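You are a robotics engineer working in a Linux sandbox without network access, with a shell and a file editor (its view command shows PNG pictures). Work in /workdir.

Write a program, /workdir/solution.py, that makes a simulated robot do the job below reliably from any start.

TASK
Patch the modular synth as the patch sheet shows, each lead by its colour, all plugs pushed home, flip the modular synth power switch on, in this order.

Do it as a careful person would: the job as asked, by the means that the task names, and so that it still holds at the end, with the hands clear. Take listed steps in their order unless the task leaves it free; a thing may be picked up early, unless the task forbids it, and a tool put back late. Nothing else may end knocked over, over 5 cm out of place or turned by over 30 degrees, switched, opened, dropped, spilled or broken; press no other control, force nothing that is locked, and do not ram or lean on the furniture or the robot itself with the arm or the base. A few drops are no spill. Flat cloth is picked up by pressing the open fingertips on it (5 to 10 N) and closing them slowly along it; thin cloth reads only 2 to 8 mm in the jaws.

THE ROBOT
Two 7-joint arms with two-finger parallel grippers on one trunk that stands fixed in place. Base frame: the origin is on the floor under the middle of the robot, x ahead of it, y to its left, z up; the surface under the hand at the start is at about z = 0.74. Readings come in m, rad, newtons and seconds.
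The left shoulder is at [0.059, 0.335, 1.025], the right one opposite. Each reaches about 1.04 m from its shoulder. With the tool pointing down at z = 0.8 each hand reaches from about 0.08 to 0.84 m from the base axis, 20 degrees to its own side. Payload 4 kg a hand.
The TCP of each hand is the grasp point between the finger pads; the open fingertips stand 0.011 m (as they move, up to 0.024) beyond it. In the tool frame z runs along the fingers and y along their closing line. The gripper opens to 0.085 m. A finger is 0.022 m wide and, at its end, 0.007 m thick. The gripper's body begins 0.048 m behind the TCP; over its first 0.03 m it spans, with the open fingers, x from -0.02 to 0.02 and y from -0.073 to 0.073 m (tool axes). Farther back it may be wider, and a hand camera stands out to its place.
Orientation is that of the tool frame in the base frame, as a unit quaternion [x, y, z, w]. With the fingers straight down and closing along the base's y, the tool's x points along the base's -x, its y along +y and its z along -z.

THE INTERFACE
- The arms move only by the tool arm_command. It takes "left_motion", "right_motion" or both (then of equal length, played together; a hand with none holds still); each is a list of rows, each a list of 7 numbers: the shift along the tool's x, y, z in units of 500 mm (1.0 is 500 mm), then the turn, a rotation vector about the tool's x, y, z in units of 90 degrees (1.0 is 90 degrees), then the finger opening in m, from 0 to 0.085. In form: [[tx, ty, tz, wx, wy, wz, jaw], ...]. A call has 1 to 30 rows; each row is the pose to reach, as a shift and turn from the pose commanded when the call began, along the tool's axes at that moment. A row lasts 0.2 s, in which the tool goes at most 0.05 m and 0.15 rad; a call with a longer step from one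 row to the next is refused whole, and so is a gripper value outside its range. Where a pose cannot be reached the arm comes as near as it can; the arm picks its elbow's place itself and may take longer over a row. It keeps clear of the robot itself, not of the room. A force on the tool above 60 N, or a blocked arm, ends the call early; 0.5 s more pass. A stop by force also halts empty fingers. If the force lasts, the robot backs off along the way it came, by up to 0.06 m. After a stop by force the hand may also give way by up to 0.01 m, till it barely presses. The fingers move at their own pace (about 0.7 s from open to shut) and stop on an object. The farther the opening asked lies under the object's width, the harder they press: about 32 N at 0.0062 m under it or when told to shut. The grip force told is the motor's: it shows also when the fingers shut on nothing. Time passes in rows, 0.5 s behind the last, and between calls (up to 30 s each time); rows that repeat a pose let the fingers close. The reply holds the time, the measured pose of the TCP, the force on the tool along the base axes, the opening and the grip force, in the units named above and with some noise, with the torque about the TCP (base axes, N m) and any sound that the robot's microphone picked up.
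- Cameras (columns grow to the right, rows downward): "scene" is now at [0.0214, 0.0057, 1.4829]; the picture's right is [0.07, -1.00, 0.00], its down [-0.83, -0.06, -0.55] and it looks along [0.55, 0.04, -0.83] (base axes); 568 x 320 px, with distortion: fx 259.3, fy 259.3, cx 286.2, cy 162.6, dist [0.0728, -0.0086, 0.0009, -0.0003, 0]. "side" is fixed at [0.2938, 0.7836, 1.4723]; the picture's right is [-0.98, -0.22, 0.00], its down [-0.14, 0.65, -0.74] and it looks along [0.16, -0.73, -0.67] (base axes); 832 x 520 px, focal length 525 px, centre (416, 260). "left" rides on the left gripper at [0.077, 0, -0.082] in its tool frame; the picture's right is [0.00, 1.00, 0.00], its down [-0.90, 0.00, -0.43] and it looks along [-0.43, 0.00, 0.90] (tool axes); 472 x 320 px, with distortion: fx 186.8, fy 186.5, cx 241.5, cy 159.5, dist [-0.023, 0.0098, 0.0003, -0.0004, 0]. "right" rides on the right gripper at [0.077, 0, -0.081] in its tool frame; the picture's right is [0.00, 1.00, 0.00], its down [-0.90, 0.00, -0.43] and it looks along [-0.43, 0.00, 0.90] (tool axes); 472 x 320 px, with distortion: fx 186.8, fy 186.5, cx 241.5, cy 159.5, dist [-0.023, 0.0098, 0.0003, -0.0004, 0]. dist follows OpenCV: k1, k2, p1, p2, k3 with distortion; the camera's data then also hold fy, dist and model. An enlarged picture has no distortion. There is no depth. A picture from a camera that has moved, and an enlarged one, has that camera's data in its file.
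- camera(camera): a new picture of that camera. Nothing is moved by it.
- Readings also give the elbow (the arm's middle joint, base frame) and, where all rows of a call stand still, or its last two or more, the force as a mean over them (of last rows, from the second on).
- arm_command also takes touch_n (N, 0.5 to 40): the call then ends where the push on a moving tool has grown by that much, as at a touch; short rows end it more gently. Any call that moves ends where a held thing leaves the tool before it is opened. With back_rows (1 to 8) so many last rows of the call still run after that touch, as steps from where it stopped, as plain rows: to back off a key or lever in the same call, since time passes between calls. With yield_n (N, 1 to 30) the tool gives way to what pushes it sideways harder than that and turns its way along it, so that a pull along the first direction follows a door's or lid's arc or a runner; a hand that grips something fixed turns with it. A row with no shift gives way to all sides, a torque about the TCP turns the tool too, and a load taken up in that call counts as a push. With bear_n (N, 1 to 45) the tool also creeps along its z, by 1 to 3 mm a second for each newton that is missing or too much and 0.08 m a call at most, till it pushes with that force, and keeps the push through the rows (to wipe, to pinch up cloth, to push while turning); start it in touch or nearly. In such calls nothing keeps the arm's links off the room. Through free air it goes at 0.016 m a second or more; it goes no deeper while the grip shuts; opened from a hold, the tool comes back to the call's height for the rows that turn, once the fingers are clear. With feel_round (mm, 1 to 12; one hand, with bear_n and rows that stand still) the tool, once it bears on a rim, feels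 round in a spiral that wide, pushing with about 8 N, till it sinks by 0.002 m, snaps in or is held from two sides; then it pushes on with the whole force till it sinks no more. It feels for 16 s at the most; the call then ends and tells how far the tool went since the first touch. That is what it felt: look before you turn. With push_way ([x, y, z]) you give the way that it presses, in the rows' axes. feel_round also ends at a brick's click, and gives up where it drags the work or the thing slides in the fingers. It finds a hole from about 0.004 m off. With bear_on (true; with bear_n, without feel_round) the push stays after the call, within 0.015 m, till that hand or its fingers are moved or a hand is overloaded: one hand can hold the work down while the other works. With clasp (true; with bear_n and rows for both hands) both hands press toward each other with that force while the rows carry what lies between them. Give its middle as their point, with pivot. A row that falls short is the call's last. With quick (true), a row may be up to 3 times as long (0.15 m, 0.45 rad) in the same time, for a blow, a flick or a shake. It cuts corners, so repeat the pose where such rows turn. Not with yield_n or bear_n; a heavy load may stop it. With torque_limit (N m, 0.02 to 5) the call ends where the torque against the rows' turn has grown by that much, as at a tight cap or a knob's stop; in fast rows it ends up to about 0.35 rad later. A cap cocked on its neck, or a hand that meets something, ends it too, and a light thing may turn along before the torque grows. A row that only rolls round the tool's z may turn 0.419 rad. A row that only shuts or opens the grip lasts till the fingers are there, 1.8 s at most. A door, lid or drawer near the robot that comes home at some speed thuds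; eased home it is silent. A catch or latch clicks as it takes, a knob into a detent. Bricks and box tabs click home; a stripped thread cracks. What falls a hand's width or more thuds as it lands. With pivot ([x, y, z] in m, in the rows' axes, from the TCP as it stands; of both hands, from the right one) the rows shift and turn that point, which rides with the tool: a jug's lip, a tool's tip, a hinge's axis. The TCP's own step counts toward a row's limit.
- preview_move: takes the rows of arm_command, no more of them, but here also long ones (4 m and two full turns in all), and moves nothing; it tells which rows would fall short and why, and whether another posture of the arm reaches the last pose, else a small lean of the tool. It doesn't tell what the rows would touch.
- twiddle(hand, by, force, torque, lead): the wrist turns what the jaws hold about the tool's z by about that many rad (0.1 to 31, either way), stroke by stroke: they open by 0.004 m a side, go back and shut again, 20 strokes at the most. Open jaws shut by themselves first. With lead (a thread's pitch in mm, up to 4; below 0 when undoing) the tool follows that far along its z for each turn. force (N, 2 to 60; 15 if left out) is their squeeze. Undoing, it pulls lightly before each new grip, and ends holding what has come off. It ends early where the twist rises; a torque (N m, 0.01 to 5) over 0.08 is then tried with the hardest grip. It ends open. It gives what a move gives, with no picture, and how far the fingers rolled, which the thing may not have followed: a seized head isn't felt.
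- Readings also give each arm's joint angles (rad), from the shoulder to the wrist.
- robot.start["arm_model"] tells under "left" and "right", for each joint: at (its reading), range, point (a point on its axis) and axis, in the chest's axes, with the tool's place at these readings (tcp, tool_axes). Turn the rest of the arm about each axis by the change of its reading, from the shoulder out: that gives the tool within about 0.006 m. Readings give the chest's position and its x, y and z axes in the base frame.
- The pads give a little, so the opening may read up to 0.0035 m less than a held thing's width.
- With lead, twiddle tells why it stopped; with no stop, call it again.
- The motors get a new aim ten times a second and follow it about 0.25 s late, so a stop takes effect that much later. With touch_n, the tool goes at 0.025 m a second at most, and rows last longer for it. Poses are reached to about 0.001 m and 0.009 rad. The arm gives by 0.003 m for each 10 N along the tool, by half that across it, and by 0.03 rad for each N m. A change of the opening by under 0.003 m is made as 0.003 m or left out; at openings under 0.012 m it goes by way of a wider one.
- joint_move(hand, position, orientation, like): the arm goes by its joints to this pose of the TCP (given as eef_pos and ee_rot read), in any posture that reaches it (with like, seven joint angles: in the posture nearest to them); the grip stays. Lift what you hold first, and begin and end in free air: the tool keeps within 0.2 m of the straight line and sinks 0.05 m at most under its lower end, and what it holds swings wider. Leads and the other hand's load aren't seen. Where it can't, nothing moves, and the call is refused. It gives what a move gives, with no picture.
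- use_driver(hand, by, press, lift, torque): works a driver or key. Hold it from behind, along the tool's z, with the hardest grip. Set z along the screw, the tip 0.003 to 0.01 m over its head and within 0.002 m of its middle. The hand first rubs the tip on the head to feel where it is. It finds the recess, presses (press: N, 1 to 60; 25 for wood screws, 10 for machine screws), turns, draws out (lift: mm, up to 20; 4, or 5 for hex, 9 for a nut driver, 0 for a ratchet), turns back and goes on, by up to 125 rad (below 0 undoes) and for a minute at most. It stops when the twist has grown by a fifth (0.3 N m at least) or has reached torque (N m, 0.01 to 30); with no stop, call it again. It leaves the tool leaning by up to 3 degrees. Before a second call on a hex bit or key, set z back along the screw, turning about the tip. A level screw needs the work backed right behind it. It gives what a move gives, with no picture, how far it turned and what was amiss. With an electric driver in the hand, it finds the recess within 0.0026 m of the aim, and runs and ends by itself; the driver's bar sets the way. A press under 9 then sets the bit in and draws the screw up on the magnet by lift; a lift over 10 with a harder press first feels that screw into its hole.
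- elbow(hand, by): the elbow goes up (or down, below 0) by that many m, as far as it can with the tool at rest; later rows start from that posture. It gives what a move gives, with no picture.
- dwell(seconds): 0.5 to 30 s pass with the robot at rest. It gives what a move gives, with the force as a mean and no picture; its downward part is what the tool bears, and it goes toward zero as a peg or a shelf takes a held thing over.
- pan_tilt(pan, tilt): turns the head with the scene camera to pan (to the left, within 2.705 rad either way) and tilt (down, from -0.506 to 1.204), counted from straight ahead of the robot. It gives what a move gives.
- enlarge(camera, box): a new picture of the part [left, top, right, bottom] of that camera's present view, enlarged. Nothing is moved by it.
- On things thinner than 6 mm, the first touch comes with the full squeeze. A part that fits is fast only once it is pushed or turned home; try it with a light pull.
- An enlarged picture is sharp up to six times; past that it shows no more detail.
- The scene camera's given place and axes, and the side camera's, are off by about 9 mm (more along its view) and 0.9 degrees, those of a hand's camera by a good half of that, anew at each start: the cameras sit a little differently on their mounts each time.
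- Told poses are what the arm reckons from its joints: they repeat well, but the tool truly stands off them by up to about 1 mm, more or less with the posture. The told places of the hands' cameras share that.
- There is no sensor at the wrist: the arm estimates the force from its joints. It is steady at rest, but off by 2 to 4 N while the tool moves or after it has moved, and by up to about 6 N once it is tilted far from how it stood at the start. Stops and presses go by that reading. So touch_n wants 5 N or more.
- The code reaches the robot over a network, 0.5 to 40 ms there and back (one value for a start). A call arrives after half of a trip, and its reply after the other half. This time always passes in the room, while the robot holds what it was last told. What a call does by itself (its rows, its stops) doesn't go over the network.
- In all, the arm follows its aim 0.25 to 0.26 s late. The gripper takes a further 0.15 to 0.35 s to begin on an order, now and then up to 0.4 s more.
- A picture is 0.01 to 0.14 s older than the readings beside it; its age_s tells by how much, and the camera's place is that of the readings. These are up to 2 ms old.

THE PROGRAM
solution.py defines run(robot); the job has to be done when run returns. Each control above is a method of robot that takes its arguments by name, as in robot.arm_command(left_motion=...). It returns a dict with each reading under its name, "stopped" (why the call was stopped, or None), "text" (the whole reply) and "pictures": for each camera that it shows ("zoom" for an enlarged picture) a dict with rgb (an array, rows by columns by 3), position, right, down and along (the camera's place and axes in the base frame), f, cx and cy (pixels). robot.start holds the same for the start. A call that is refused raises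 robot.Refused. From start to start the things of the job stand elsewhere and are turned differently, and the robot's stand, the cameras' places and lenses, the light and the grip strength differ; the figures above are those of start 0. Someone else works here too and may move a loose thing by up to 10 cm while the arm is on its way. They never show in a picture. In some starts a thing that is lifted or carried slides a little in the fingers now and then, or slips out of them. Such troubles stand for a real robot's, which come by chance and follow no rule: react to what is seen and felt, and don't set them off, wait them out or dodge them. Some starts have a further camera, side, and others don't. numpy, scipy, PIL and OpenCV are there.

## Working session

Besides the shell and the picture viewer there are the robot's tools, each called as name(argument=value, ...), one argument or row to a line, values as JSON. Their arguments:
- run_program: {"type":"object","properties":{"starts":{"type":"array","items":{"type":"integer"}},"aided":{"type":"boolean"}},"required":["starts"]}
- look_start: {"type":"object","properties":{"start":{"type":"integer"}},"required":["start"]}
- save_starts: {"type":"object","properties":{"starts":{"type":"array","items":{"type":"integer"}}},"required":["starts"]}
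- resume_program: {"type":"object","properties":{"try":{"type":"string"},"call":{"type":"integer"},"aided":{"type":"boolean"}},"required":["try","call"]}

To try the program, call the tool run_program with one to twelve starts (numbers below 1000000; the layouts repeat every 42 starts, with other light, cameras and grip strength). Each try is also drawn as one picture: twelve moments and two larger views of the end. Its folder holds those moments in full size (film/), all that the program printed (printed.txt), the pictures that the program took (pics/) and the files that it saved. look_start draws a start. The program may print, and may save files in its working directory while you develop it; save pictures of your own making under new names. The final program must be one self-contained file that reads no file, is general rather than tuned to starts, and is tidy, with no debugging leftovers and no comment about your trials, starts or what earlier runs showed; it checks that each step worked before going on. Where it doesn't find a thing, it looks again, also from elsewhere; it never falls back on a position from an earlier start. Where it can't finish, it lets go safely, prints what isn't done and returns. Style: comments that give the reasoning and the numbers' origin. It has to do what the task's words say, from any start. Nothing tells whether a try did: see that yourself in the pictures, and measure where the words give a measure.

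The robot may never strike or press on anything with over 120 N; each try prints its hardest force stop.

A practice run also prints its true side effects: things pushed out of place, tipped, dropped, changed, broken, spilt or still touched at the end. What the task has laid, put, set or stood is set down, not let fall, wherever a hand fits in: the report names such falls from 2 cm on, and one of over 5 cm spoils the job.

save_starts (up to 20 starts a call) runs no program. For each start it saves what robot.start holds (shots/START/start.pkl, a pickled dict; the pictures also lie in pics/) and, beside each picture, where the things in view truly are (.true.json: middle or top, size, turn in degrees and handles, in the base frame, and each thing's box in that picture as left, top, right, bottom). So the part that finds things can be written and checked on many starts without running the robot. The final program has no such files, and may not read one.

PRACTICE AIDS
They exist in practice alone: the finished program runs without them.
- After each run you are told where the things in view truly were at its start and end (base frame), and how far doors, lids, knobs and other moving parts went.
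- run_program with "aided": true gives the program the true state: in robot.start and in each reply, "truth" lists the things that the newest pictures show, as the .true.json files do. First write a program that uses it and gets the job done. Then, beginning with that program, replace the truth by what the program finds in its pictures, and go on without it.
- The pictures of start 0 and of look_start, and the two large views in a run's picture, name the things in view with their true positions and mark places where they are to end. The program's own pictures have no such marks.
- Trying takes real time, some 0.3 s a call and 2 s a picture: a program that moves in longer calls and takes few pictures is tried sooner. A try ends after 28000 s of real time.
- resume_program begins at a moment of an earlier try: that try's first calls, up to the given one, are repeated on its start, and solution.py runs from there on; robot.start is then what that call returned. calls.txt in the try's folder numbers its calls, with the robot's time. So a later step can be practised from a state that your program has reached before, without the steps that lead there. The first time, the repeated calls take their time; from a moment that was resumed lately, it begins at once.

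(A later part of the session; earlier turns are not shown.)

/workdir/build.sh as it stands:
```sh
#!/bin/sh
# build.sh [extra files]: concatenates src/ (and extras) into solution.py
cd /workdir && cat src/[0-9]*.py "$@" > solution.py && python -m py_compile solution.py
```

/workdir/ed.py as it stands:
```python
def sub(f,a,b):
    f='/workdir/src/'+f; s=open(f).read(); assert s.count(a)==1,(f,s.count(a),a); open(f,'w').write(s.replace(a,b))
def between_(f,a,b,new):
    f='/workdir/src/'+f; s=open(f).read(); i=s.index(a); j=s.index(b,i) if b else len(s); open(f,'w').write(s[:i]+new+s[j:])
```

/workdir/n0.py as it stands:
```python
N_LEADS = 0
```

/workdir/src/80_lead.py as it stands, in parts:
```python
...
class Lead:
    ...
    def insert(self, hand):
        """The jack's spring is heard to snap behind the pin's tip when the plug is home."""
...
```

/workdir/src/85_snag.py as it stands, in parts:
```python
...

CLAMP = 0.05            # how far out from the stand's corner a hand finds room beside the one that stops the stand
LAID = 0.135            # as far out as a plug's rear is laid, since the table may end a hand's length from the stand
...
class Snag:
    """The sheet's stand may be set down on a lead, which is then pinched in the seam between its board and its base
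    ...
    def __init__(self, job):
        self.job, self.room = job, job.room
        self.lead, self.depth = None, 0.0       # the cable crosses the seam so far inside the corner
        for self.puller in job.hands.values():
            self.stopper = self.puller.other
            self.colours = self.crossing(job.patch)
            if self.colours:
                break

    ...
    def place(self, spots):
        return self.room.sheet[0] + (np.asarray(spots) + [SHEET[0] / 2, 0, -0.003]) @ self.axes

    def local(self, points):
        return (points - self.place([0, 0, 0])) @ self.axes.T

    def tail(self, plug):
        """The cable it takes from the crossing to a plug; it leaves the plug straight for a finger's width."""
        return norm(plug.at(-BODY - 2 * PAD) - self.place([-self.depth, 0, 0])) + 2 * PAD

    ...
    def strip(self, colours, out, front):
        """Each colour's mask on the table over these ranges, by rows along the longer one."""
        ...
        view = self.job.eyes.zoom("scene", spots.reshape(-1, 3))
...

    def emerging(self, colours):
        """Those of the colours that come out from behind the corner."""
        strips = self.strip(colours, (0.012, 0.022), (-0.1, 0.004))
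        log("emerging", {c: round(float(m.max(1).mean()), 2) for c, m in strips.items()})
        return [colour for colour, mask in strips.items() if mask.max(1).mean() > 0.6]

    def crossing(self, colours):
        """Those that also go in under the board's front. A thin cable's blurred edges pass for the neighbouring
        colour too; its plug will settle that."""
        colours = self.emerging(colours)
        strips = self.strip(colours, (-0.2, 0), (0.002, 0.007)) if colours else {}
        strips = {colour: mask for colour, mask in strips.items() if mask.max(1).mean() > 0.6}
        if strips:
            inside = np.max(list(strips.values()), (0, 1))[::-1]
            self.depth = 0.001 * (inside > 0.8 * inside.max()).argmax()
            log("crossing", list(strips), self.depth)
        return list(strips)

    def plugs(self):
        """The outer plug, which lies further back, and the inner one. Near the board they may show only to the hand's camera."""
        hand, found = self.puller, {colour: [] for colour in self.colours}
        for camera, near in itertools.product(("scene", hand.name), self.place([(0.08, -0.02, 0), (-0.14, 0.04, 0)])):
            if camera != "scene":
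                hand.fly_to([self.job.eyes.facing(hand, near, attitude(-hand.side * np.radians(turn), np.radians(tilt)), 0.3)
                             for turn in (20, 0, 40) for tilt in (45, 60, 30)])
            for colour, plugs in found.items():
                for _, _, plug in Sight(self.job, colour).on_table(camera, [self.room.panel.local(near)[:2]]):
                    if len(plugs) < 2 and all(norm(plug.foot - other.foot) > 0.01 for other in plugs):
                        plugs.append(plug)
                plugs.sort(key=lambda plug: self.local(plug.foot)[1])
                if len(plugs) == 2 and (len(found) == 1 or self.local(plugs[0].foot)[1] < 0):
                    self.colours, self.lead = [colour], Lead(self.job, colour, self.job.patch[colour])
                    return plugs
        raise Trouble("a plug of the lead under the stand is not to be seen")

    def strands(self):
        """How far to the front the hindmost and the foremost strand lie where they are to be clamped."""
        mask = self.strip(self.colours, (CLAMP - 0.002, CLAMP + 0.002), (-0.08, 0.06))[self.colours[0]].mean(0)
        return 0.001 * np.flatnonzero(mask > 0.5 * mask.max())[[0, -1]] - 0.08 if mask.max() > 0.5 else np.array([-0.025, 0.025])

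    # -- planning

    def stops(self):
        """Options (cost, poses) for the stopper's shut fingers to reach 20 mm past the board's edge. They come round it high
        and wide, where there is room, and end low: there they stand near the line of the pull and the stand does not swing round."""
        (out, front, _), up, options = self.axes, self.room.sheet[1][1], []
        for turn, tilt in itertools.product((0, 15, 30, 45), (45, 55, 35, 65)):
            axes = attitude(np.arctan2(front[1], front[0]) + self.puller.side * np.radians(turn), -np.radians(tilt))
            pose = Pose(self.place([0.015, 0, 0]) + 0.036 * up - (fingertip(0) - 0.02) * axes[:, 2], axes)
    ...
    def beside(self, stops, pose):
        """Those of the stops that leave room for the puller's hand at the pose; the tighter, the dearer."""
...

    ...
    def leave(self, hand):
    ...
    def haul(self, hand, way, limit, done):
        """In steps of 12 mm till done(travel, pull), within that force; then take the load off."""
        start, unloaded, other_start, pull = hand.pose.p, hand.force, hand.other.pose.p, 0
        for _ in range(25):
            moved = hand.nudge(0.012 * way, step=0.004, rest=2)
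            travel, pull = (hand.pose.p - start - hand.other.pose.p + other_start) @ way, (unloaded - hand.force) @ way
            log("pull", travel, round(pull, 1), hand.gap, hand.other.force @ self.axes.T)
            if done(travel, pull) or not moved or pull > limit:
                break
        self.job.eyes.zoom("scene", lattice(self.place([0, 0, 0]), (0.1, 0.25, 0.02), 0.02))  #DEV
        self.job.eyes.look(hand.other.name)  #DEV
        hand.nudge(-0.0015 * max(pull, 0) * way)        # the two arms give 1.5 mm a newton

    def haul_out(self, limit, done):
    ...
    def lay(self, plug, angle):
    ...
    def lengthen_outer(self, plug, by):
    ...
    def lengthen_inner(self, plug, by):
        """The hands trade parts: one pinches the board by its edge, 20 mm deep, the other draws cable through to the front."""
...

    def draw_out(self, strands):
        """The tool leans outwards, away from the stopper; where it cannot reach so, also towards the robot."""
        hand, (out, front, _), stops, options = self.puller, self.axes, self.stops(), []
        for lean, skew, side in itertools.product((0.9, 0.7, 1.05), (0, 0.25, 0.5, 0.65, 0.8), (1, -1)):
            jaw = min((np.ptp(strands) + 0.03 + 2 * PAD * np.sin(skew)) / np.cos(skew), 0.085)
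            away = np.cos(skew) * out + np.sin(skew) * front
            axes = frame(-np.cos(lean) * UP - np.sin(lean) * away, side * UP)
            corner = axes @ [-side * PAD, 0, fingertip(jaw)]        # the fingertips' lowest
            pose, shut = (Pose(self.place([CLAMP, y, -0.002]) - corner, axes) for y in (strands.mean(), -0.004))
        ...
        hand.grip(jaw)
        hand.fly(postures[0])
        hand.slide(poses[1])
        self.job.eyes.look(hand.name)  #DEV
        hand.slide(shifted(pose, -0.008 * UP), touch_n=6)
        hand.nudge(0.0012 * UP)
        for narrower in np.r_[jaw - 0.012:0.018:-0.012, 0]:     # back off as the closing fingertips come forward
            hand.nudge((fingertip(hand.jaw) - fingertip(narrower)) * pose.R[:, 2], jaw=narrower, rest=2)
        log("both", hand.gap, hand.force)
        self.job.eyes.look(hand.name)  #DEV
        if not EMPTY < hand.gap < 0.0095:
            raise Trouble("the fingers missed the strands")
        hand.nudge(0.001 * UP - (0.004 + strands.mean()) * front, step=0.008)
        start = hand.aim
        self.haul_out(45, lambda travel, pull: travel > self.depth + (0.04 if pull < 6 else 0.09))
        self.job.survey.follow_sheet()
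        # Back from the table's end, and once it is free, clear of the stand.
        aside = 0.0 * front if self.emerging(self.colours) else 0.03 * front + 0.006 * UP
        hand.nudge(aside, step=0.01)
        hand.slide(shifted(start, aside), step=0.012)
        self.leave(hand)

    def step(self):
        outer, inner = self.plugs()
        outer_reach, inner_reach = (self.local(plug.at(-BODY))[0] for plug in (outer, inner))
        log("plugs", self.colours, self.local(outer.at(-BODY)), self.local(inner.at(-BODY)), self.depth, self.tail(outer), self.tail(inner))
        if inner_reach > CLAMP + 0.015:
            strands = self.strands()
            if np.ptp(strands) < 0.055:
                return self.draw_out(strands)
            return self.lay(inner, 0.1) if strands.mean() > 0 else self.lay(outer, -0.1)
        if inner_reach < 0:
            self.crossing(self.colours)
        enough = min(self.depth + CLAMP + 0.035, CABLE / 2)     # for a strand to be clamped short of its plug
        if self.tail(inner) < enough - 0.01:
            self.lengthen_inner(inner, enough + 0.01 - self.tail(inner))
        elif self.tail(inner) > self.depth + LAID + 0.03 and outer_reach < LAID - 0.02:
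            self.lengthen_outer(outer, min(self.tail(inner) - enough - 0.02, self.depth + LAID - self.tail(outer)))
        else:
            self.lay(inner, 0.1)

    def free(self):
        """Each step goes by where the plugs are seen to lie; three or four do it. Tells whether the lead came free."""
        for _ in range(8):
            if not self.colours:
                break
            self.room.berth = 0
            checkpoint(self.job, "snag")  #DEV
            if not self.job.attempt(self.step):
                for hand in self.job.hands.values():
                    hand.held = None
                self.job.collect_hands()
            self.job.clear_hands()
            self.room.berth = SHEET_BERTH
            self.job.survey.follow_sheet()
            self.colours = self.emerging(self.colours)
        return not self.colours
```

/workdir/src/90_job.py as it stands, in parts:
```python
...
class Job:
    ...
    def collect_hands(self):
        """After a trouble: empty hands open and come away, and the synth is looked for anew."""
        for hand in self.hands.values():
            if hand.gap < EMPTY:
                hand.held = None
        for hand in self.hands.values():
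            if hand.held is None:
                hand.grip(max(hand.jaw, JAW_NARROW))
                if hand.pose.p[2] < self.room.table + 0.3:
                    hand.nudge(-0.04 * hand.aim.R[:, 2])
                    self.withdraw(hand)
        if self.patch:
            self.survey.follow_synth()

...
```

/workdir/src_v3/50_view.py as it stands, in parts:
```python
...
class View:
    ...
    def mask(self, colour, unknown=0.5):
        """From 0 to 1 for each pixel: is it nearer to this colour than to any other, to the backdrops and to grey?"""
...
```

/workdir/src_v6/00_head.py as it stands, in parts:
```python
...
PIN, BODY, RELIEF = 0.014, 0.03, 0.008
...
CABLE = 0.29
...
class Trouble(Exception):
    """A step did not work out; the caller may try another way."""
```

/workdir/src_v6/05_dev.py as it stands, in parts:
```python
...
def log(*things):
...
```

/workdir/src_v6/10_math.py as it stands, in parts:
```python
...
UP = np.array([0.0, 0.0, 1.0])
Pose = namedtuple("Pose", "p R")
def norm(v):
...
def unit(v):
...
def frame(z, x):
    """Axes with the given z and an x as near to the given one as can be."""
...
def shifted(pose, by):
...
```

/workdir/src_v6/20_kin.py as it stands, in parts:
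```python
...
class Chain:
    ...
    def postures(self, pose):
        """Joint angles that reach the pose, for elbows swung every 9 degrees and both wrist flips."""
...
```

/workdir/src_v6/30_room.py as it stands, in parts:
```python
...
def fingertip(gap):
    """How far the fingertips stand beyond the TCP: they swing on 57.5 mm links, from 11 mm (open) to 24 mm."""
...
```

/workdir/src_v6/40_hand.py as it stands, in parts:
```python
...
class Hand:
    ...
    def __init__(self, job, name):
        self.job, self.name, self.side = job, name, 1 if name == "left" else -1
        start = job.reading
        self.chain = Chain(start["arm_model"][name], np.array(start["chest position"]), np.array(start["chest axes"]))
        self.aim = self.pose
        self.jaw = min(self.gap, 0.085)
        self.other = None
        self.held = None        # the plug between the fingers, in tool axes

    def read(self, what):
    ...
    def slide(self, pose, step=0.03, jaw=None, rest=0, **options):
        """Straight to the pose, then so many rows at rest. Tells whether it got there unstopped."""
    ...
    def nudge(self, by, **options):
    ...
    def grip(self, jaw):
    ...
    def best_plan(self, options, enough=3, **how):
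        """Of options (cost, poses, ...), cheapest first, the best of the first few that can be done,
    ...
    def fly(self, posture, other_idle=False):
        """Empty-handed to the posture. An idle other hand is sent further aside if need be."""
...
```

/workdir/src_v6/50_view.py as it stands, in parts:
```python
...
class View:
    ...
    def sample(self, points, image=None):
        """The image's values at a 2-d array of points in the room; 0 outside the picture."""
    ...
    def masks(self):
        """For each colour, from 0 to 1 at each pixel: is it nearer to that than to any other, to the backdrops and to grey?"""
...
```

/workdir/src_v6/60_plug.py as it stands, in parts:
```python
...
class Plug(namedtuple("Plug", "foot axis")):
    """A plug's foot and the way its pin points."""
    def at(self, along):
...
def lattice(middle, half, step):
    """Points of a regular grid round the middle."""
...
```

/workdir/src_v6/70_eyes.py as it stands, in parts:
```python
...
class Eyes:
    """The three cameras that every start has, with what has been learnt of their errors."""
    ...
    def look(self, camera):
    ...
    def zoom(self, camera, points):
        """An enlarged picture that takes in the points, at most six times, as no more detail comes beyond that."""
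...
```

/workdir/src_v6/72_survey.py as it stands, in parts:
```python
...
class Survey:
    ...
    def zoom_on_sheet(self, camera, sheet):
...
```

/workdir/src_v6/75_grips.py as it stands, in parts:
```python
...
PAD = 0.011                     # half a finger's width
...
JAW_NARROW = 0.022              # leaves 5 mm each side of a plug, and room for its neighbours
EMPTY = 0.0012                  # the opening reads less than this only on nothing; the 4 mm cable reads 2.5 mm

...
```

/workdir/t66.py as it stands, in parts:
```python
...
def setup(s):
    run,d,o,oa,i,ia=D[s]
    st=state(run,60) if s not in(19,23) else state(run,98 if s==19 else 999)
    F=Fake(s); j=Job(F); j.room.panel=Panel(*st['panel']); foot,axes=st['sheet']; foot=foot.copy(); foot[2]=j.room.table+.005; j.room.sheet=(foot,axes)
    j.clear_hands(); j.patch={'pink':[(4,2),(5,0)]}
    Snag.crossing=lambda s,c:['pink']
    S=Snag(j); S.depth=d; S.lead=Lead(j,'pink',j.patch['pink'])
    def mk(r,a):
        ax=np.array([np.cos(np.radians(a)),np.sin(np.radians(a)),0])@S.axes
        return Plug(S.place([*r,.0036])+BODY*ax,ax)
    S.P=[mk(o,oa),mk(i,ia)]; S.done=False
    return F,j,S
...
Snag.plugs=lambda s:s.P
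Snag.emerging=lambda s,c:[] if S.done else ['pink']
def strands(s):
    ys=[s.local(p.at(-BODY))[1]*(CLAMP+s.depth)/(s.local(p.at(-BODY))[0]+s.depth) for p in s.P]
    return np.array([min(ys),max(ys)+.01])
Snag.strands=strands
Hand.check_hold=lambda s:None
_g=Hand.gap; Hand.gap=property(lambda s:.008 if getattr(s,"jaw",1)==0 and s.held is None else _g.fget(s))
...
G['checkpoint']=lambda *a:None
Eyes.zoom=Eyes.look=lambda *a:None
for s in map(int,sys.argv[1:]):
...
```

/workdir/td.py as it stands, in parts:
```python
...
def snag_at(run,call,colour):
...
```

View /workdir/v/a.png

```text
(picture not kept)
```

```bash
cd /workdir; grep " pull " runs/053_start23/log.txt | tail -21 | cut -c1-90; grep " pull " runs/053_start3/log.txt | head -9 | cut -c1-90; grep -n "112 \|111 " runs/053_start3/calls.txt | head -3 | cut -c1-200
```

```text
[138s c84 f0] pull 0.077 34.1 0.0032 [-24.9617  17.8139   4.9   ]
[252s c159 f0] pull 0.0118 2.0 0.0025 [-0.2053 -1.8132 -1.3   ]
[253s c160 f0] pull 0.0157 5.6 0.0025 [ 4.177  -2.8553 -2.9   ]
[255s c161 f0] pull 0.0165 11.4 0.0025 [ 6.7176 -1.6043 -0.4   ]
[257s c162 f0] pull 0.019 15.8 0.0025 [15.7697 -1.5867  0.5   ]
[258s c163 f0] pull 0.026 17.8 0.0025 [16.0856 -1.5729  0.1   ]
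[260s c164 f0] pull 0.0344 20.5 0.0025 [18.3938 -2.9592 -0.9   ]
[262s c165 f0] pull 0.0368 24.8 0.0025 [20.3316 -5.2798  0.5   ]
[264s c166 f0] pull 0.0511 23.0 0.0025 [22.4053 -4.2075  2.6   ]
[265s c167 f0] pull 0.0531 29.3 0.0025 [25.1943 -5.7311  2.2   ]
[267s c168 f0] pull 0.0557 32.6 0.0025 [26.9398 -7.9968  4.2   ]
[269s c169 f0] pull 0.0885 22.6 0.0025 [20.6879 -3.3017  1.6   ]
[270s c170 f0] pull 0.0904 29.3 0.0025 [25.7439 -5.9918  1.3   ]
[272s c171 f0] pull 0.1043 27.9 0.0025 [25.9091 -6.8708  1.4   ]
[274s c172 f0] pull 0.1067 32.8 0.0025 [ 27.0372 -10.9362   2.    ]
[276s c173 f0] pull 0.1177 30.9 0.0025 [ 28.1221 -10.4138   2.    ]
[277s c174 f0] pull 0.1241 32.1 0.0025 [ 29.9085 -12.1713   4.    ]
[279s c175 f0] pull 0.1308 33.8 0.0025 [ 30.1286 -12.858    3.7   ]
[281s c176 f0] pull 0.1385 37.6 0.0025 [ 30.7885 -14.1901   4.7   ]
[282s c177 f0] pull 0.1508 40.7 0.0025 [ 27.4234 -14.686    3.4   ]
[284s c178 f0] pull 0.1637 34.1 0.0025 [ 29.4826 -11.8418   6.5   ]
[156s c104 f0] pull 0.0037 4.0 0.0112 [5.0848 1.6956 3.2   ]
[157s c105 f0] pull 0.0103 7.2 0.0112 [10.8985  0.4385  2.5   ]
[159s c106 f0] pull 0.0121 12.1 0.0112 [13.8589  1.0677  2.7   ]
[160s c107 f0] pull 0.0207 14.8 0.0112 [14.9022 -0.7575  4.2   ]
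[162s c108 f0] pull 0.027 16.7 0.0112 [18.9287  0.3551  3.5   ]
[164s c109 f0] pull 0.0318 21.8 0.0112 [24.1746  1.2607  3.7   ]
[165s c110 f0] pull 0.0345 25.8 0.0112 [27.6569 -0.9784  4.8   ]
[167s c111 f0] pull 0.0398 28.9 0.0112 [28.9455 -2.0827  3.7   ]
[169s c112 f0] pull 0.0504 -0.5 0.0112 [2.431  2.2935 3.    ]
111:111 166.6 s arm_command
112:112 168.6 s arm_command
```

```bash
cd /workdir && cat > v/e1.py <<'EOF'
import sys; sys.path.insert(0,'/workdir')
from ed import *
f='85_snag.py'
between_(f,'    def emerging(self, colours):','    def plugs(self):','''    def emerging(self, colours):
        """Those of the colours that come out from behind the corner."""
        strips = self.strip(colours, (0.012, 0.022), (-0.1, 0.004))
        log("emerging", {c: round(float(m.max(1).mean()), 2) for c, m in strips.items()})
        return [colour for colour, mask in strips.items() if mask.max(1).mean() > 0.6]

    def entering(self, colours):
        """Those that go in under the board's front. A thin cable's blurred edges pass for the neighbouring
        colour too; its plugs will settle that."""
        strips = self.strip(colours, (-0.2, 0.005), (0.002, 0.007)) if colours else {}
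        strips = {colour: mask for colour, mask in strips.items() if mask.max(1).mean() > 0.6}
        if strips:
            inside = np.max(list(strips.values()), (0, 1))[::-1]
            self.depth = 0.001 * (inside > 0.8 * inside.max()).argmax() - 0.005
            log("crossing", list(strips), self.depth)
        return list(strips)

    def still_caught(self):
        return self.entering(self.colours) or self.emerging(self.colours)

''')
sub(f,'self.colours = self.crossing(job.patch)','self.colours = self.entering(self.emerging(job.patch))')
between_(f,'    def strands(self):','    # -- planning','''    def crossings(self, plugs):
        """Lines across both strands, short of their plugs, as (skew, the way out at right angles to it, ends)."""
        (out, front, _), along, lines = self.axes, np.arange(-0.12, 0.12, 0.001), []
        view = self.job.eyes.zoom("scene", lattice(self.place([0.06, 0, 0]), (0.12, 0.08, 0), 0.02))
        for skew, x in itertools.product((0, 0.25, 0.5, 0.65, 0.8), np.arange(CLAMP, 0.11, 0.01)):
            away, middle = np.cos(skew) * out + np.sin(skew) * front, self.place([x, 0, 0])
            line = middle + along[:, None] * (np.cos(skew) * front - np.sin(skew) * out)
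            cable = ndimage.binary_opening(view.sample(line[None], view.masks[self.colours[0]])[0] > 0.5, [1, 1, 1])
            if ndimage.label(cable)[1] > 1 and min((plug.at(-BODY) - middle) @ away for plug in plugs) > 0.012:
                lines.append((skew, away, line[cable][[0, -1]]))
        return lines

''')
between_(f,'    def draw_out(self, strands):','        log("both"','''    def draw_out(self, plugs):
        """The tool leans outwards, away from the stopper; where it cannot reach so, also towards the robot.
        Tells whether the strands lay so that it could be tried."""
        hand, (out, front, _), stops, options = self.puller, self.axes, self.stops(), []
        for (skew, away, ends), lean, side in itertools.product(self.crossings(plugs), (0.9, 0.7, 1.05), (1, -1)):
            spare = (JAW_WIDE - norm(ends[1] - ends[0])) / 2
            # A strand that arches over the table seems to lie further back than it does.
            middle = ends.mean(0) + np.clip(spare - 0.005, 0, 0.005) * unit(ends[1] - ends[0]) - 0.002 * UP
            axes = frame(-np.cos(lean) * UP - np.sin(lean) * away, side * UP)
            pose = Pose(middle - axes @ [-side * PAD, 0, fingertip(JAW_WIDE)], axes)       # by the fingertips' lowest edge
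            onto_seam = -(0.004 + self.local(middle)[1]) * front
            cost = min((stop[0] for stop in self.beside(stops, shifted(pose, onto_seam))), default=np.inf)
            if spare > 0.004 and cost < np.inf:
                poses = [shifted(pose, 0.08 * UP), shifted(pose, 0.008 * UP), shifted(pose, 0.008 * UP + onto_seam + (self.depth + 0.06) * out)]
                options.append((cost + 6 * skew + 300 * max(0, 0.015 - spare), poses, pose, onto_seam))
        hand.grip(JAW_WIDE)
        planned = hand.best_plan([option for option in options if len(hand.chain.postures(option[1][-1]))], skip="sheet")
        if not planned:
            return False
        _, postures, (_, poses, pose, onto_seam) = planned
        log("clamp", planned[0], self.local(pose.p), pose.R[:, 2])
        hand.fly(postures[0], other_idle=True)
        hand.slide(poses[1])
        self.job.eyes.look(hand.name)  #DEV
        hand.slide(shifted(pose, -0.008 * UP), touch_n=6)
        hand.nudge(0.0012 * UP)
        for narrower in np.r_[JAW_WIDE - 0.012:0.018:-0.012, 0]:     # back off as the closing fingertips come forward
            hand.nudge((fingertip(hand.jaw) - fingertip(narrower)) * pose.R[:, 2], jaw=narrower, rest=2)
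''')
sub(f,'''        if not EMPTY < hand.gap < 0.0095:
            raise Trouble("the fingers missed the strands")
        hand.nudge(0.001 * UP - (0.004 + strands.mean()) * front, step=0.008)
''','''        if hand.gap < EMPTY:
            raise Trouble("the fingers missed the strands")
        hand.nudge(0.001 * UP + onto_seam, step=0.008)
''')
sub(f,'''        aside = 0.0 * front if self.emerging(self.colours) else 0.03 * front + 0.006 * UP
''','''        aside = np.zeros(3) if self.still_caught() else 0.03 * front + 0.006 * UP
''')
sub(f,'''        hand.slide(shifted(start, aside), step=0.012)
        self.leave(hand)
''','''        hand.slide(shifted(start, aside), step=0.012)
        self.leave(hand)
        return True
''')
between_(f,'    def step(self):','    def free(self):','''    def step(self):
        outer, inner = self.plugs()
        log("plugs", self.colours, self.local(outer.at(-BODY)), self.local(inner.at(-BODY)), self.depth, self.tail(outer), self.tail(inner))
        enough = min(self.depth + CLAMP + 0.035, CABLE / 2)     # for a strand to be clamped short of its plug
        if self.local(inner.at(-BODY))[0] < CLAMP:
            if self.tail(inner) < enough - 0.01:
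                return self.lengthen_inner(inner, enough + 0.01 - self.tail(inner))
            return self.lay(inner, 0.1)
        if self.tail(outer) < enough - 0.015:
            return self.lengthen_outer(outer, enough + 0.01 - self.tail(outer))
        if not self.draw_out((outer, inner)):
            outer_aside, inner_aside = (self.local(plug.at(-BODY))[1] for plug in (outer, inner))
            self.lay(*((inner, 0.05) if outer_aside + inner_aside > -0.01 else (outer, -0.05)))

''')
sub(f,'''            self.colours = self.emerging(self.colours)
        return not''','''            self.colours = self.still_caught()
        return not''')
sub(f,'for _ in range(8):','for _ in range(9):')
sub(f,'three or four do it','up to five do it')
sub(f,'''        self.job.eyes.look(hand.other.name)  #DEV
''','''        self.job.eyes.look(hand.other.name)  #DEV
        self.job.survey.zoom_on_sheet("scene", self.room.sheet)  #DEV
''')
sub(f,'CLAMP = 0.05  ','CLAMP = 0.045 ')
sub('75_grips.py','''EMPTY = 0.0012 ''','''JAW_WIDE = 0.085
EMPTY = 0.0012 ''')
sub('40_hand.py','self.jaw = min(self.gap, 0.085)','self.jaw = min(self.gap, JAW_WIDE)')
EOF
python v/e1.py; grep -n "crossing\b\|strands" src/*.py | grep -v '"""' | cut -c1-140; cat ed.py
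cat > t69.py <<'EOF'
from td import *
for run,call,colour,d,o,i in(('053_start3',162,'pink',.039,(.061,-.009),(.113,.032)),('053_start8',129,'pink',.017,(.158,-.015),(.083,.026)),('053_start8',75,'pink',.017,(.153,-.087),(.084,.023)),('053_start19',190,'pink',.017,(.119,-.027),(.126,.014)),('053_start19',133,'pink',.017,(.087,-.107),(.126,.011)),('053_start38',160,'purple',.05,(.042,.003),(.121,.025))):
    S,v=snag_at(run,call,colour); S.job.eyes.zoom=lambda *a:v
    P=[Plug(S.place([*r,.003])+BODY*S.axes[0],S.axes[0]) for r in(o,i)]
    print(run,call,[(s,round(S.local(e.mean(0))[0],3),round(norm(e[0]-e[1]),3)) for s,a,e in S.crossings(P) if s in(0,.65)].__repr__().replace('np.float64',''))
EOF
OMP_NUM_THREADS=1 python t69.py
```

```text
src/85_snag.py:11:    Pulled by one end, the cable only runs through as through an eyelet. So both strands are laid out past the corner
src/85_snag.py:62:            log("crossing", list(strips), self.depth)
src/85_snag.py:126:    def round_crossing(self, angle, length, roll, rise=0.0):
src/85_snag.py:145:            course = [self.round_crossing(angle, length, roll, rise) for angle, length in zip(angles, lengths)]
src/85_snag.py:232:            course = [self.round_crossing(angle, self.tail(plug) + more, 0.3, 0.1) for more in (-0.008,) * 4 + (by + 0.02
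src/85_snag.py:293:            raise Trouble("the fingers missed the strands")
def sub(f,a,b):
    f='/workdir/src/'+f; s=open(f).read(); assert s.count(a)==1,(f,s.count(a),a); open(f,'w').write(s.replace(a,b))
def between_(f,a,b,new):
    f='/workdir/src/'+f; s=open(f).read(); i=s.index(a); j=s.index(b,i) if b else len(s); open(f,'w').write(s[:i]+new+s[j:])
053_start3 162 [(0, (0.045), (0.091))]
053_start8 129 [(0, (0.045), (0.06)), (0, (0.055), (0.06)), (0, (0.065), (0.062)), (0.65, (0.054), (0.081)), (0.65, (0.065), (0.074)), (0.65, (0.076), (0.069)), (0.65, (0.085), (0.068)), (0.65, (0.092), (0.07))]
053_start8 75 [(0, (0.045), (0.061)), (0, (0.055), (0.063)), (0, (0.065), (0.07)), (0.65, (0.066), (0.119)), (0.65, (0.08), (0.122)), (0.65, (0.093), (0.122))]
053_start19 190 [(0, (0.045), (0.063)), (0, (0.055), (0.062)), (0, (0.065), (0.058)), (0, (0.075), (0.053)), (0, (0.085), (0.049)), (0, (0.095), (0.044)), (0, (0.105), (0.042)), (0.65, (0.052), (0.078)), (0.65, (0.062), (0.077)), (0.65, (0.071), (0.075)), (0.65, (0.082), (0.069))]
053_start19 133 [(0, (0.045), (0.097)), (0, (0.055), (0.106)), (0, (0.065), (0.112)), (0, (0.075), (0.114))]
053_start38 160 []
```

```bash
cd /workdir && sed -i 's/def crossings(self, plugs)/def lines_across(self, plugs)/; s/self.crossings(plugs)/self.lines_across(plugs)/' src/85_snag.py && sed -i 's/S.crossings/S.lines_across/' t69.py && python - <<'EOF'
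s=open('t66.py').read()
s=s.replace("Snag.crossing=lambda s,c:['pink']","Snag.entering=lambda s,c:[] if getattr(s,'done',0) else ['pink']")
s=s.replace("Snag.emerging=lambda s,c:[] if S.done else ['pink']","Snag.emerging=lambda s,c:[] if getattr(s,'done',0) else ['pink']")
i=s.index('def strands(s):'); j=s.index('Hand.check_hold')
s=s[:i]+'''def lines(s,plugs):
    out,front,_=s.axes; L=[]; ys=[s.local(p.at(-BODY))[1] for p in plugs]
    for skew,x in itertools.product((0,.25,.5,.65,.8),np.arange(CLAMP,.11,.01)):
        away,m=np.cos(skew)*out+np.sin(skew)*front,s.place([x,0,0]); ac=np.cos(skew)*front-np.sin(skew)*out
        if min((p.at(-BODY)-m)@away for p in plugs)>.012: L.append((skew,away,m+np.array([[min(ys)-.012],[max(ys)+.012]])/np.cos(skew)*ac))
    return L
Snag.lines_across=lines
'''+s[j:]
s=s.replace("Eyes.zoom=Eyes.look","Survey.zoom_on_sheet=Eyes.zoom=Eyes.look")
open('t66.py','w').write(s)
EOF
export OMP_NUM_THREADS=1; (timeout 500 python t66.py 3 8 > v/t3.txt 2>&1 &) ; timeout 500 python t66.py 23 19 38 > v/t23.txt 2>&1; sleep 5; cat v/t3.txt v/t23.txt | sed 's/(array.*))//' | cut -c1-110
```

```text
== 3
   plugs ['pink'] [ 0.04  -0.035  0.004] [-0.255  0.04   0.004] 0.036 0.084 0.223
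   take left 9.086  [ 0.  0. -1.] -0.55 0.034 [ 0.285  0.385 -0.878]
   plugs ['pink'] [ 0.04  -0.035  0.004] [0.134 0.017 0.004] 0.036 0.084 0.171
   take left 8.296  [ 0.272 -0.115 -0.955] 0 0.022 [ 0.293 -0.041 -0.955]
   plugs ['pink'] [0.03  0.035 0.004] [0.134 0.017 0.004] 0.036 0.075 0.171
   take left 20.916  [ 0. -0. -1.] 0 0.022 [ 0.387 -0.48  -0.788]
   stop 9.098 [ 0.84   0.34  -0.423]
   plugs ['pink'] [ 0.088 -0.007  0.004] [0.129 0.016 0.004] 0.036 0.124 0.166
   clamp 12.14 [0.06  0.01  0.014] [ 0.383 -0.683 -0.622]
   stop 5.588 [ 0.84   0.34  -0.423]
True True 5 s cpu 189
== 8
   plugs ['pink'] [ 0.15  -0.09   0.004] [-0.11   0.05   0.004] 0.015 0.188 0.107
   take left 5.289  [ 0.  0. -1.] 0 0.022 [ 0.134  0.46  -0.878]
   plugs ['pink'] [ 0.15  -0.09   0.004] [0.083 0.01  0.004] 0.015 0.188 0.099
   take left 2.027  [-0. -0. -1.] 0 0.022 [-0.069  0.417 -0.906]
   short left [ 0.006  -0.0065  0.0299 -0.024  -0.0546  0.021 ] [ 0.3285  1.2906  0.0371  0.0349 -2.7354 -2.04
   plugs ['pink'] [ 0.135 -0.007  0.004] [0.083 0.01  0.004] 0.015 0.15 0.099
   clamp 1.212 [0.067 0.006 0.014] [ 0.167 -0.765 -0.622]
   stop 0.214 [ 0.691  0.151 -0.707]
True True 5 s cpu 132
== 23
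   plugs ['pink'] [ 0.1   -0.075  0.004] [-0.16   0.035  0.004] 0.086 0.201 0.082
   take right 17.692  [ 0.286 -0.076 -0.955] 0 0.022 [ 0.294  0.026 -0.955]
   pinch 0.008 [0. 0. 0.] [ 0.047 -0.954 -0.296]
   plugs ['pink'] [ 0.049 -0.061  0.004] [-0.211  0.068  0.004] 0.086 0.148 0.143
   take left 5.131  [ 0.  0. -1.] 0 0.022 [ 0.191  0.439 -0.878]
   plugs ['pink'] [ 0.049 -0.061  0.004] [0.047 0.013 0.004] 0.086 0.148 0.134
   take left 6.256  [-0. -0. -1.] -0.3 0.029 [ 0.285 -0.398 -0.872]
   plugs ['pink'] [ 0.054 -0.007  0.004] [0.047 0.013 0.004] 0.086 0.14 0.134
   take left 0.608  [ 0. -0. -1.] 0 0.022 [ 0.059 -0.419 -0.906]
   plugs ['pink'] [ 0.054 -0.007  0.004] [0.04  0.006 0.004] 0.086 0.14 0.126
   TROUBLE the lead under the stand cannot be reached
   plugs ['pink'] [ 0.054 -0.007  0.004] [0.04  0.006 0.004] 0.086 0.14 0.126
   TROUBLE the lead under the stand cannot be reached
   plugs ['pink'] [ 0.054 -0.007  0.004] [0.04  0.006 0.004] 0.086 0.14 0.126
   TROUBLE the lead under the stand cannot be reached
   plugs ['pink'] [ 0.054 -0.007  0.004] [0.04  0.006 0.004] 0.086 0.14 0.126
   TROUBLE the lead under the stand cannot be reached
   plugs ['pink'] [ 0.054 -0.007  0.004] [0.04  0.006 0.004] 0.086 0.14 0.126
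   TROUBLE the lead under the stand cannot be reached
True False 12 s cpu 154
== 19
   plugs ['pink'] [ 0.17  -0.135  0.004] [-0.08   0.025  0.004] 0.04 0.25 0.047
   take right 19.038  [ 0.  0. -1.] 0 0.022 [ 0.292  0.044 -0.955]
   pinch 0.008 [0. 0. 0.] [-0.155 -0.852 -0.5  ]
   plugs ['pink'] [ 0.105 -0.09   0.004] [-0.128  0.081  0.004] 0.04 0.171 0.119
   take left 5.032  [ 0.  0. -1.] 0 0.022 [ 0.164  0.45  -0.878]
   plugs ['pink'] [ 0.105 -0.09   0.004] [0.071 0.011 0.004] 0.04 0.171 0.111
   take left 1.922  [-0. -0. -1.] 0 0.022 [-0.042  0.42  -0.906]
   short left [-0.015   0.0051  0.004   0.0181  0.0437  0.0214] [ 0.5316  1.2439  0.0266  0.0349 -2.7615 -2.04
   plugs ['pink'] [ 0.123 -0.008  0.004] [0.071 0.011 0.004] 0.04 0.163 0.111
   clamp 1.792 [0.059 0.006 0.013] [ 0.13  -0.858 -0.498]
   stop 0.167 [ 0.699  0.106 -0.707]
True True 6 s cpu 187
== 38
   plugs ['pink'] [ 0.04  -0.025  0.004] [-0.255  0.055  0.004] 0.048 0.092 0.214
   take left 3.286  [ 0.  0. -1.] 0 0.022 [-0.073  0.416 -0.906]
   plugs ['pink'] [ 0.04  -0.025  0.004] [0.134 0.018 0.004] 0.048 0.092 0.183
   take left 17.518  [-0. -0. -1.] 0 0.022 [-0.002 -0.423 -0.906]
   stop 7.27 [ 0.856  0.299 -0.423]
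   plugs ['pink'] [ 0.092 -0.009  0.004] [0.1   0.015 0.004] 0.048 0.141 0.149
   clamp 4.505 [0.064 0.008 0.014] [ 0.048 -0.642 -0.765]
   stop 3.089 [ 0.856  0.299 -0.423]
True True 5 s cpu 163
```

```bash
cd /workdir && ./build.sh n0.py
```

```text
(no output)
```

run_program(
  starts=[3,8,19,23,38],
)

```text
start 3: the program ran to its end; ended at 442 s after 326 calls; force stops 0; side effects: none; picture: runs/054_start3/film.png
truly, at the start (base frame, m): yellow patch lead middle [0.353, 0.203, 0.743]; yellow plug middle [0.353, 0.377, 0.746], turned -5.0 degrees; yellow plug middle [0.352, 0.029, 0.746], turned -5.0 degrees; blue patch lead middle [0.384, -0.346, 0.743]; blue plug middle [0.357, -0.174, 0.746], turned 5.0 degrees; blue plug middle [0.411, -0.518, 0.746], turned 5.0 degrees; green patch lead middle [0.398, 0.181, 0.743]; green plug middle [0.414, 0.354, 0.746], turned -10.0 degrees; green plug middle [0.381, 0.008, 0.746], turned -9.0 degrees; red patch lead middle [0.375, -0.2, 0.743]; red plug middle [0.331, -0.032, 0.746], turned 10.0 degrees; red plug middle [0.419, -0.369, 0.746], turned 11.0 degrees; purple patch lead middle [0.678, 0.194, 0.743]; purple plug middle [0.736, 0.358, 0.746], turned -23.0 degrees; purple plug middle [0.621, 0.03, 0.746], turned -24.0 degrees; orange patch lead middle [0.609, -0.261, 0.743]
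truly, at the end (base frame, m): yellow patch lead middle [0.353, 0.203, 0.743]; yellow plug middle [0.353, 0.377, 0.746], turned -5.0 degrees; yellow plug middle [0.352, 0.029, 0.746], turned -5.0 degrees; blue patch lead middle [0.384, -0.346, 0.743]; blue plug middle [0.357, -0.174, 0.746], turned 5.0 degrees; blue plug middle [0.411, -0.518, 0.746], turned 5.0 degrees; green patch lead middle [0.398, 0.181, 0.743]; green plug middle [0.414, 0.354, 0.746], turned -10.0 degrees; green plug middle [0.381, 0.008, 0.746], turned -9.0 degrees; red patch lead middle [0.375, -0.2, 0.743]; red plug middle [0.331, -0.032, 0.746], turned 10.0 degrees; red plug middle [0.419, -0.369, 0.746], turned 11.0 degrees; purple patch lead middle [0.68, 0.197, 0.743]; purple plug middle [0.737, 0.361, 0.746], turned -18.0 degrees; purple plug middle [0.622, 0.033, 0.746], turned -20.0 degrees; orange patch lead middle [0.609, -0.261, 0.743]
Not done: the power is not seen to be on; leads still to be patched: none. Last trouble: None.

start 8: the program ran to its end; ended at 218 s after 144 calls; force stops 0; side effects: none; picture: runs/054_start8/film.png
truly, at the start (base frame, m): yellow patch lead middle [0.335, 0.236, 0.743]; yellow plug middle [0.344, 0.409, 0.746], turned -8.0 degrees; yellow plug middle [0.326, 0.062, 0.746], turned -8.0 degrees; blue patch lead middle [0.331, -0.187, 0.743]; blue plug middle [0.329, -0.013, 0.746], turned -4.0 degrees; blue plug middle [0.333, -0.361, 0.746], turned -3.0 degrees; green patch lead middle [0.377, 0.213, 0.743]; green plug middle [0.391, 0.386, 0.746], turned -9.0 degrees; green plug middle [0.363, 0.039, 0.746], turned -8.0 degrees; red patch lead middle [0.389, -0.222, 0.743]; red plug middle [0.381, -0.048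, 0.746], turned -1.0 degrees; red plug middle [0.398, -0.396, 0.746], turned -1.0 degrees; purple patch lead middle [0.631, 0.24, 0.743]; purple plug middle [0.625, 0.414, 0.746], turned -1.0 degrees; purple plug middle [0.639, 0.066, 0.746], turned -2.0 degrees; orange patch lead middle [0.687, -0.224, 0.743]
truly, at the end (base frame, m): yellow patch lead middle [0.335, 0.236, 0.743]; yellow plug middle [0.344, 0.409, 0.746], turned -8.0 degrees; yellow plug middle [0.326, 0.062, 0.746], turned -8.0 degrees; blue patch lead middle [0.331, -0.187, 0.743]; blue plug middle [0.329, -0.013, 0.746], turned -4.0 degrees; blue plug middle [0.333, -0.361, 0.746], turned -3.0 degrees; green patch lead middle [0.377, 0.213, 0.743]; green plug middle [0.391, 0.386, 0.746], turned -9.0 degrees; green plug middle [0.363, 0.039, 0.746], turned -8.0 degrees; red patch lead middle [0.389, -0.222, 0.743]; red plug middle [0.381, -0.048, 0.746], turned -1.0 degrees; red plug middle [0.398, -0.396, 0.746], turned -1.0 degrees; purple patch lead middle [0.631, 0.24, 0.743]; purple plug middle [0.625, 0.414, 0.746], turned -1.0 degrees; purple plug middle [0.639, 0.066, 0.746], turned -2.0 degrees; orange patch lead middle [0.687, -0.224, 0.743]
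Not done: the power is not seen to be on; leads still to be patched: none. Last trouble: None.

start 19: the program ran to its end; ended at 323 s after 224 calls; force stops 0; side effects: none; picture: runs/054_start19/film.png
truly, at the start (base frame, m): yellow patch lead middle [0.243, 0.12, 0.743]; yellow plug middle [0.25, 0.294, 0.746], turned -7.0 degrees; yellow plug middle [0.236, -0.053, 0.746], turned -7.0 degrees; blue patch lead middle [0.239, -0.316, 0.743]; blue plug middle [0.251, -0.142, 0.746], turned -8.0 degrees; blue plug middle [0.227, -0.489, 0.746], turned -8.0 degrees; green patch lead middle [0.276, 0.145, 0.743]; green plug middle [0.286, 0.319, 0.746], turned -8.0 degrees; green plug middle [0.264, -0.028, 0.746], turned -7.0 degrees; red patch lead middle [0.282, -0.307, 0.743]; red plug middle [0.282, -0.133, 0.746], turned -4.0 degrees; red plug middle [0.282, -0.481, 0.746], turned -3.0 degrees; purple patch lead middle [0.492, 0.126, 0.743]; purple plug middle [0.464, 0.297, 0.746], turned 6.0 degrees; purple plug middle [0.522, -0.046, 0.746], turned 5.0 degrees; orange patch lead middle [0.602, -0.277, 0.743]
truly, at the end (base frame, m): yellow patch lead middle [0.243, 0.12, 0.743]; yellow plug middle [0.25, 0.294, 0.746], turned -7.0 degrees; yellow plug middle [0.236, -0.053, 0.746], turned -7.0 degrees; blue patch lead middle [0.239, -0.316, 0.743]; blue plug middle [0.251, -0.142, 0.746], turned -8.0 degrees; blue plug middle [0.227, -0.489, 0.746], turned -8.0 degrees; green patch lead middle [0.276, 0.145, 0.743]; green plug middle [0.286, 0.319, 0.746], turned -8.0 degrees; green plug middle [0.264, -0.028, 0.746], turned -7.0 degrees; red patch lead middle [0.282, -0.307, 0.743]; red plug middle [0.282, -0.133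, 0.746], turned -4.0 degrees; red plug middle [0.282, -0.481, 0.746], turned -3.0 degrees; purple patch lead middle [0.492, 0.126, 0.743]; purple plug middle [0.464, 0.297, 0.746], turned 6.0 degrees; purple plug middle [0.522, -0.046, 0.746], turned 5.0 degrees; orange patch lead middle [0.579, -0.284, 0.743]
Not done: the power is not seen to be on; leads still to be patched: none. Last trouble: None.

start 23: the program ran to its end; ended at 554 s after 379 calls; force stops 0; side effects: none; picture: runs/054_start23/film.png
truly, at the start (base frame, m): yellow patch lead middle [0.345, 0.187, 0.743]; yellow plug middle [0.354, 0.361, 0.746], turned -7.0 degrees; yellow plug middle [0.337, 0.014, 0.746], turned -7.0 degrees; blue patch lead middle [0.372, -0.314, 0.744]; blue plug middle [0.315, -0.151, 0.746], turned -78.0 degrees; blue plug middle [0.429, -0.478, 0.746], turned 14.0 degrees; green patch lead middle [0.389, 0.202, 0.743]; green plug middle [0.4, 0.376, 0.746], turned -8.0 degrees; green plug middle [0.378, 0.028, 0.746], turned -7.0 degrees; red patch lead middle [0.362, -0.242, 0.743]; red plug middle [0.36, -0.07, 0.746], turned 1.0 degrees; red plug middle [0.365, -0.414, 0.746], turned 4.0 degrees; purple patch lead middle [0.645, 0.165, 0.743]; purple plug middle [0.641, 0.338, 0.746], turned -2.0 degrees; purple plug middle [0.65, -0.01, 0.746], turned -3.0 degrees; orange patch lead middle [0.623, -0.303, 0.743]
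truly, at the end (base frame, m): yellow patch lead middle [0.345, 0.187, 0.743]; yellow plug middle [0.354, 0.361, 0.746], turned -7.0 degrees; yellow plug middle [0.337, 0.014, 0.746], turned -7.0 degrees; blue patch lead middle [0.372, -0.314, 0.744]; blue plug middle [0.315, -0.151, 0.746], turned -78.0 degrees; blue plug middle [0.429, -0.478, 0.746], turned 14.0 degrees; green patch lead middle [0.389, 0.202, 0.743]; green plug middle [0.4, 0.376, 0.746], turned -8.0 degrees; green plug middle [0.378, 0.028, 0.746], turned -7.0 degrees; red patch lead middle [0.362, -0.242, 0.743]; red plug middle [0.36, -0.07, 0.746], turned 1.0 degrees; red plug middle [0.365, -0.414, 0.746], turned 4.0 degrees; purple patch lead middle [0.643, 0.165, 0.743]; purple plug middle [0.64, 0.339, 0.746], turned -2.0 degrees; purple plug middle [0.65, -0.01, 0.746], turned 1.0 degrees; orange patch lead middle [0.623, -0.303, 0.743]
Not done: the power is not seen to be on; leads still to be patched: none. Last trouble: the fingers missed the plug.

start 38: the program ran to its end; ended at 461 s after 321 calls; force stops 0; side effects: none; picture: runs/054_start38/film.png
truly, at the start (base frame, m): yellow patch lead middle [0.332, 0.301, 0.743]; yellow plug middle [0.368, 0.472, 0.746], turned -17.0 degrees; yellow plug middle [0.295, 0.131, 0.746], turned -17.0 degrees; blue patch lead middle [0.29, -0.216, 0.743]; blue plug middle [0.3, -0.042, 0.746], turned -8.0 degrees; blue plug middle [0.278, -0.39, 0.746], turned -8.0 degrees; green patch lead middle [0.292, 0.231, 0.743]; green plug middle [0.306, 0.404, 0.746], turned -9.0 degrees; green plug middle [0.278, 0.057, 0.746], turned -8.0 degrees; red patch lead middle [0.323, -0.102, 0.743]; red plug middle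 [0.329, 0.072, 0.746], turned -6.0 degrees; red plug middle [0.316, -0.276, 0.746], turned -6.0 degrees; purple patch lead middle [0.693, 0.206, 0.744]; purple plug middle [0.722, 0.376, 0.746], turned -14.0 degrees; purple plug middle [0.663, 0.034, 0.746], turned 170.0 degrees; orange patch lead middle [0.592, -0.126, 0.743]
truly, at the end (base frame, m): yellow patch lead middle [0.332, 0.301, 0.743]; yellow plug middle [0.368, 0.472, 0.746], turned -17.0 degrees; yellow plug middle [0.295, 0.131, 0.746], turned -17.0 degrees; blue patch lead middle [0.29, -0.216, 0.743]; blue plug middle [0.3, -0.042, 0.746], turned -8.0 degrees; blue plug middle [0.278, -0.39, 0.746], turned -8.0 degrees; green patch lead middle [0.292, 0.231, 0.743]; green plug middle [0.306, 0.404, 0.746], turned -9.0 degrees; green plug middle [0.278, 0.057, 0.746], turned -8.0 degrees; red patch lead middle [0.323, -0.102, 0.743]; red plug middle [0.329, 0.072, 0.746], turned -6.0 degrees; red plug middle [0.316, -0.276, 0.746], turned -6.0 degrees; purple patch lead middle [0.757, 0.388, 0.749]; purple plug middle [0.713, 0.464, 0.746], turned 32.0 degrees; purple plug middle [0.737, 0.493, 0.747], turned 15.0 degrees; orange patch lead middle [0.592, -0.126, 0.743]
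Not done: the power is not seen to be on; leads still to be patched: none. Last trouble: a plug of the lead under the stand is not to be seen.
```

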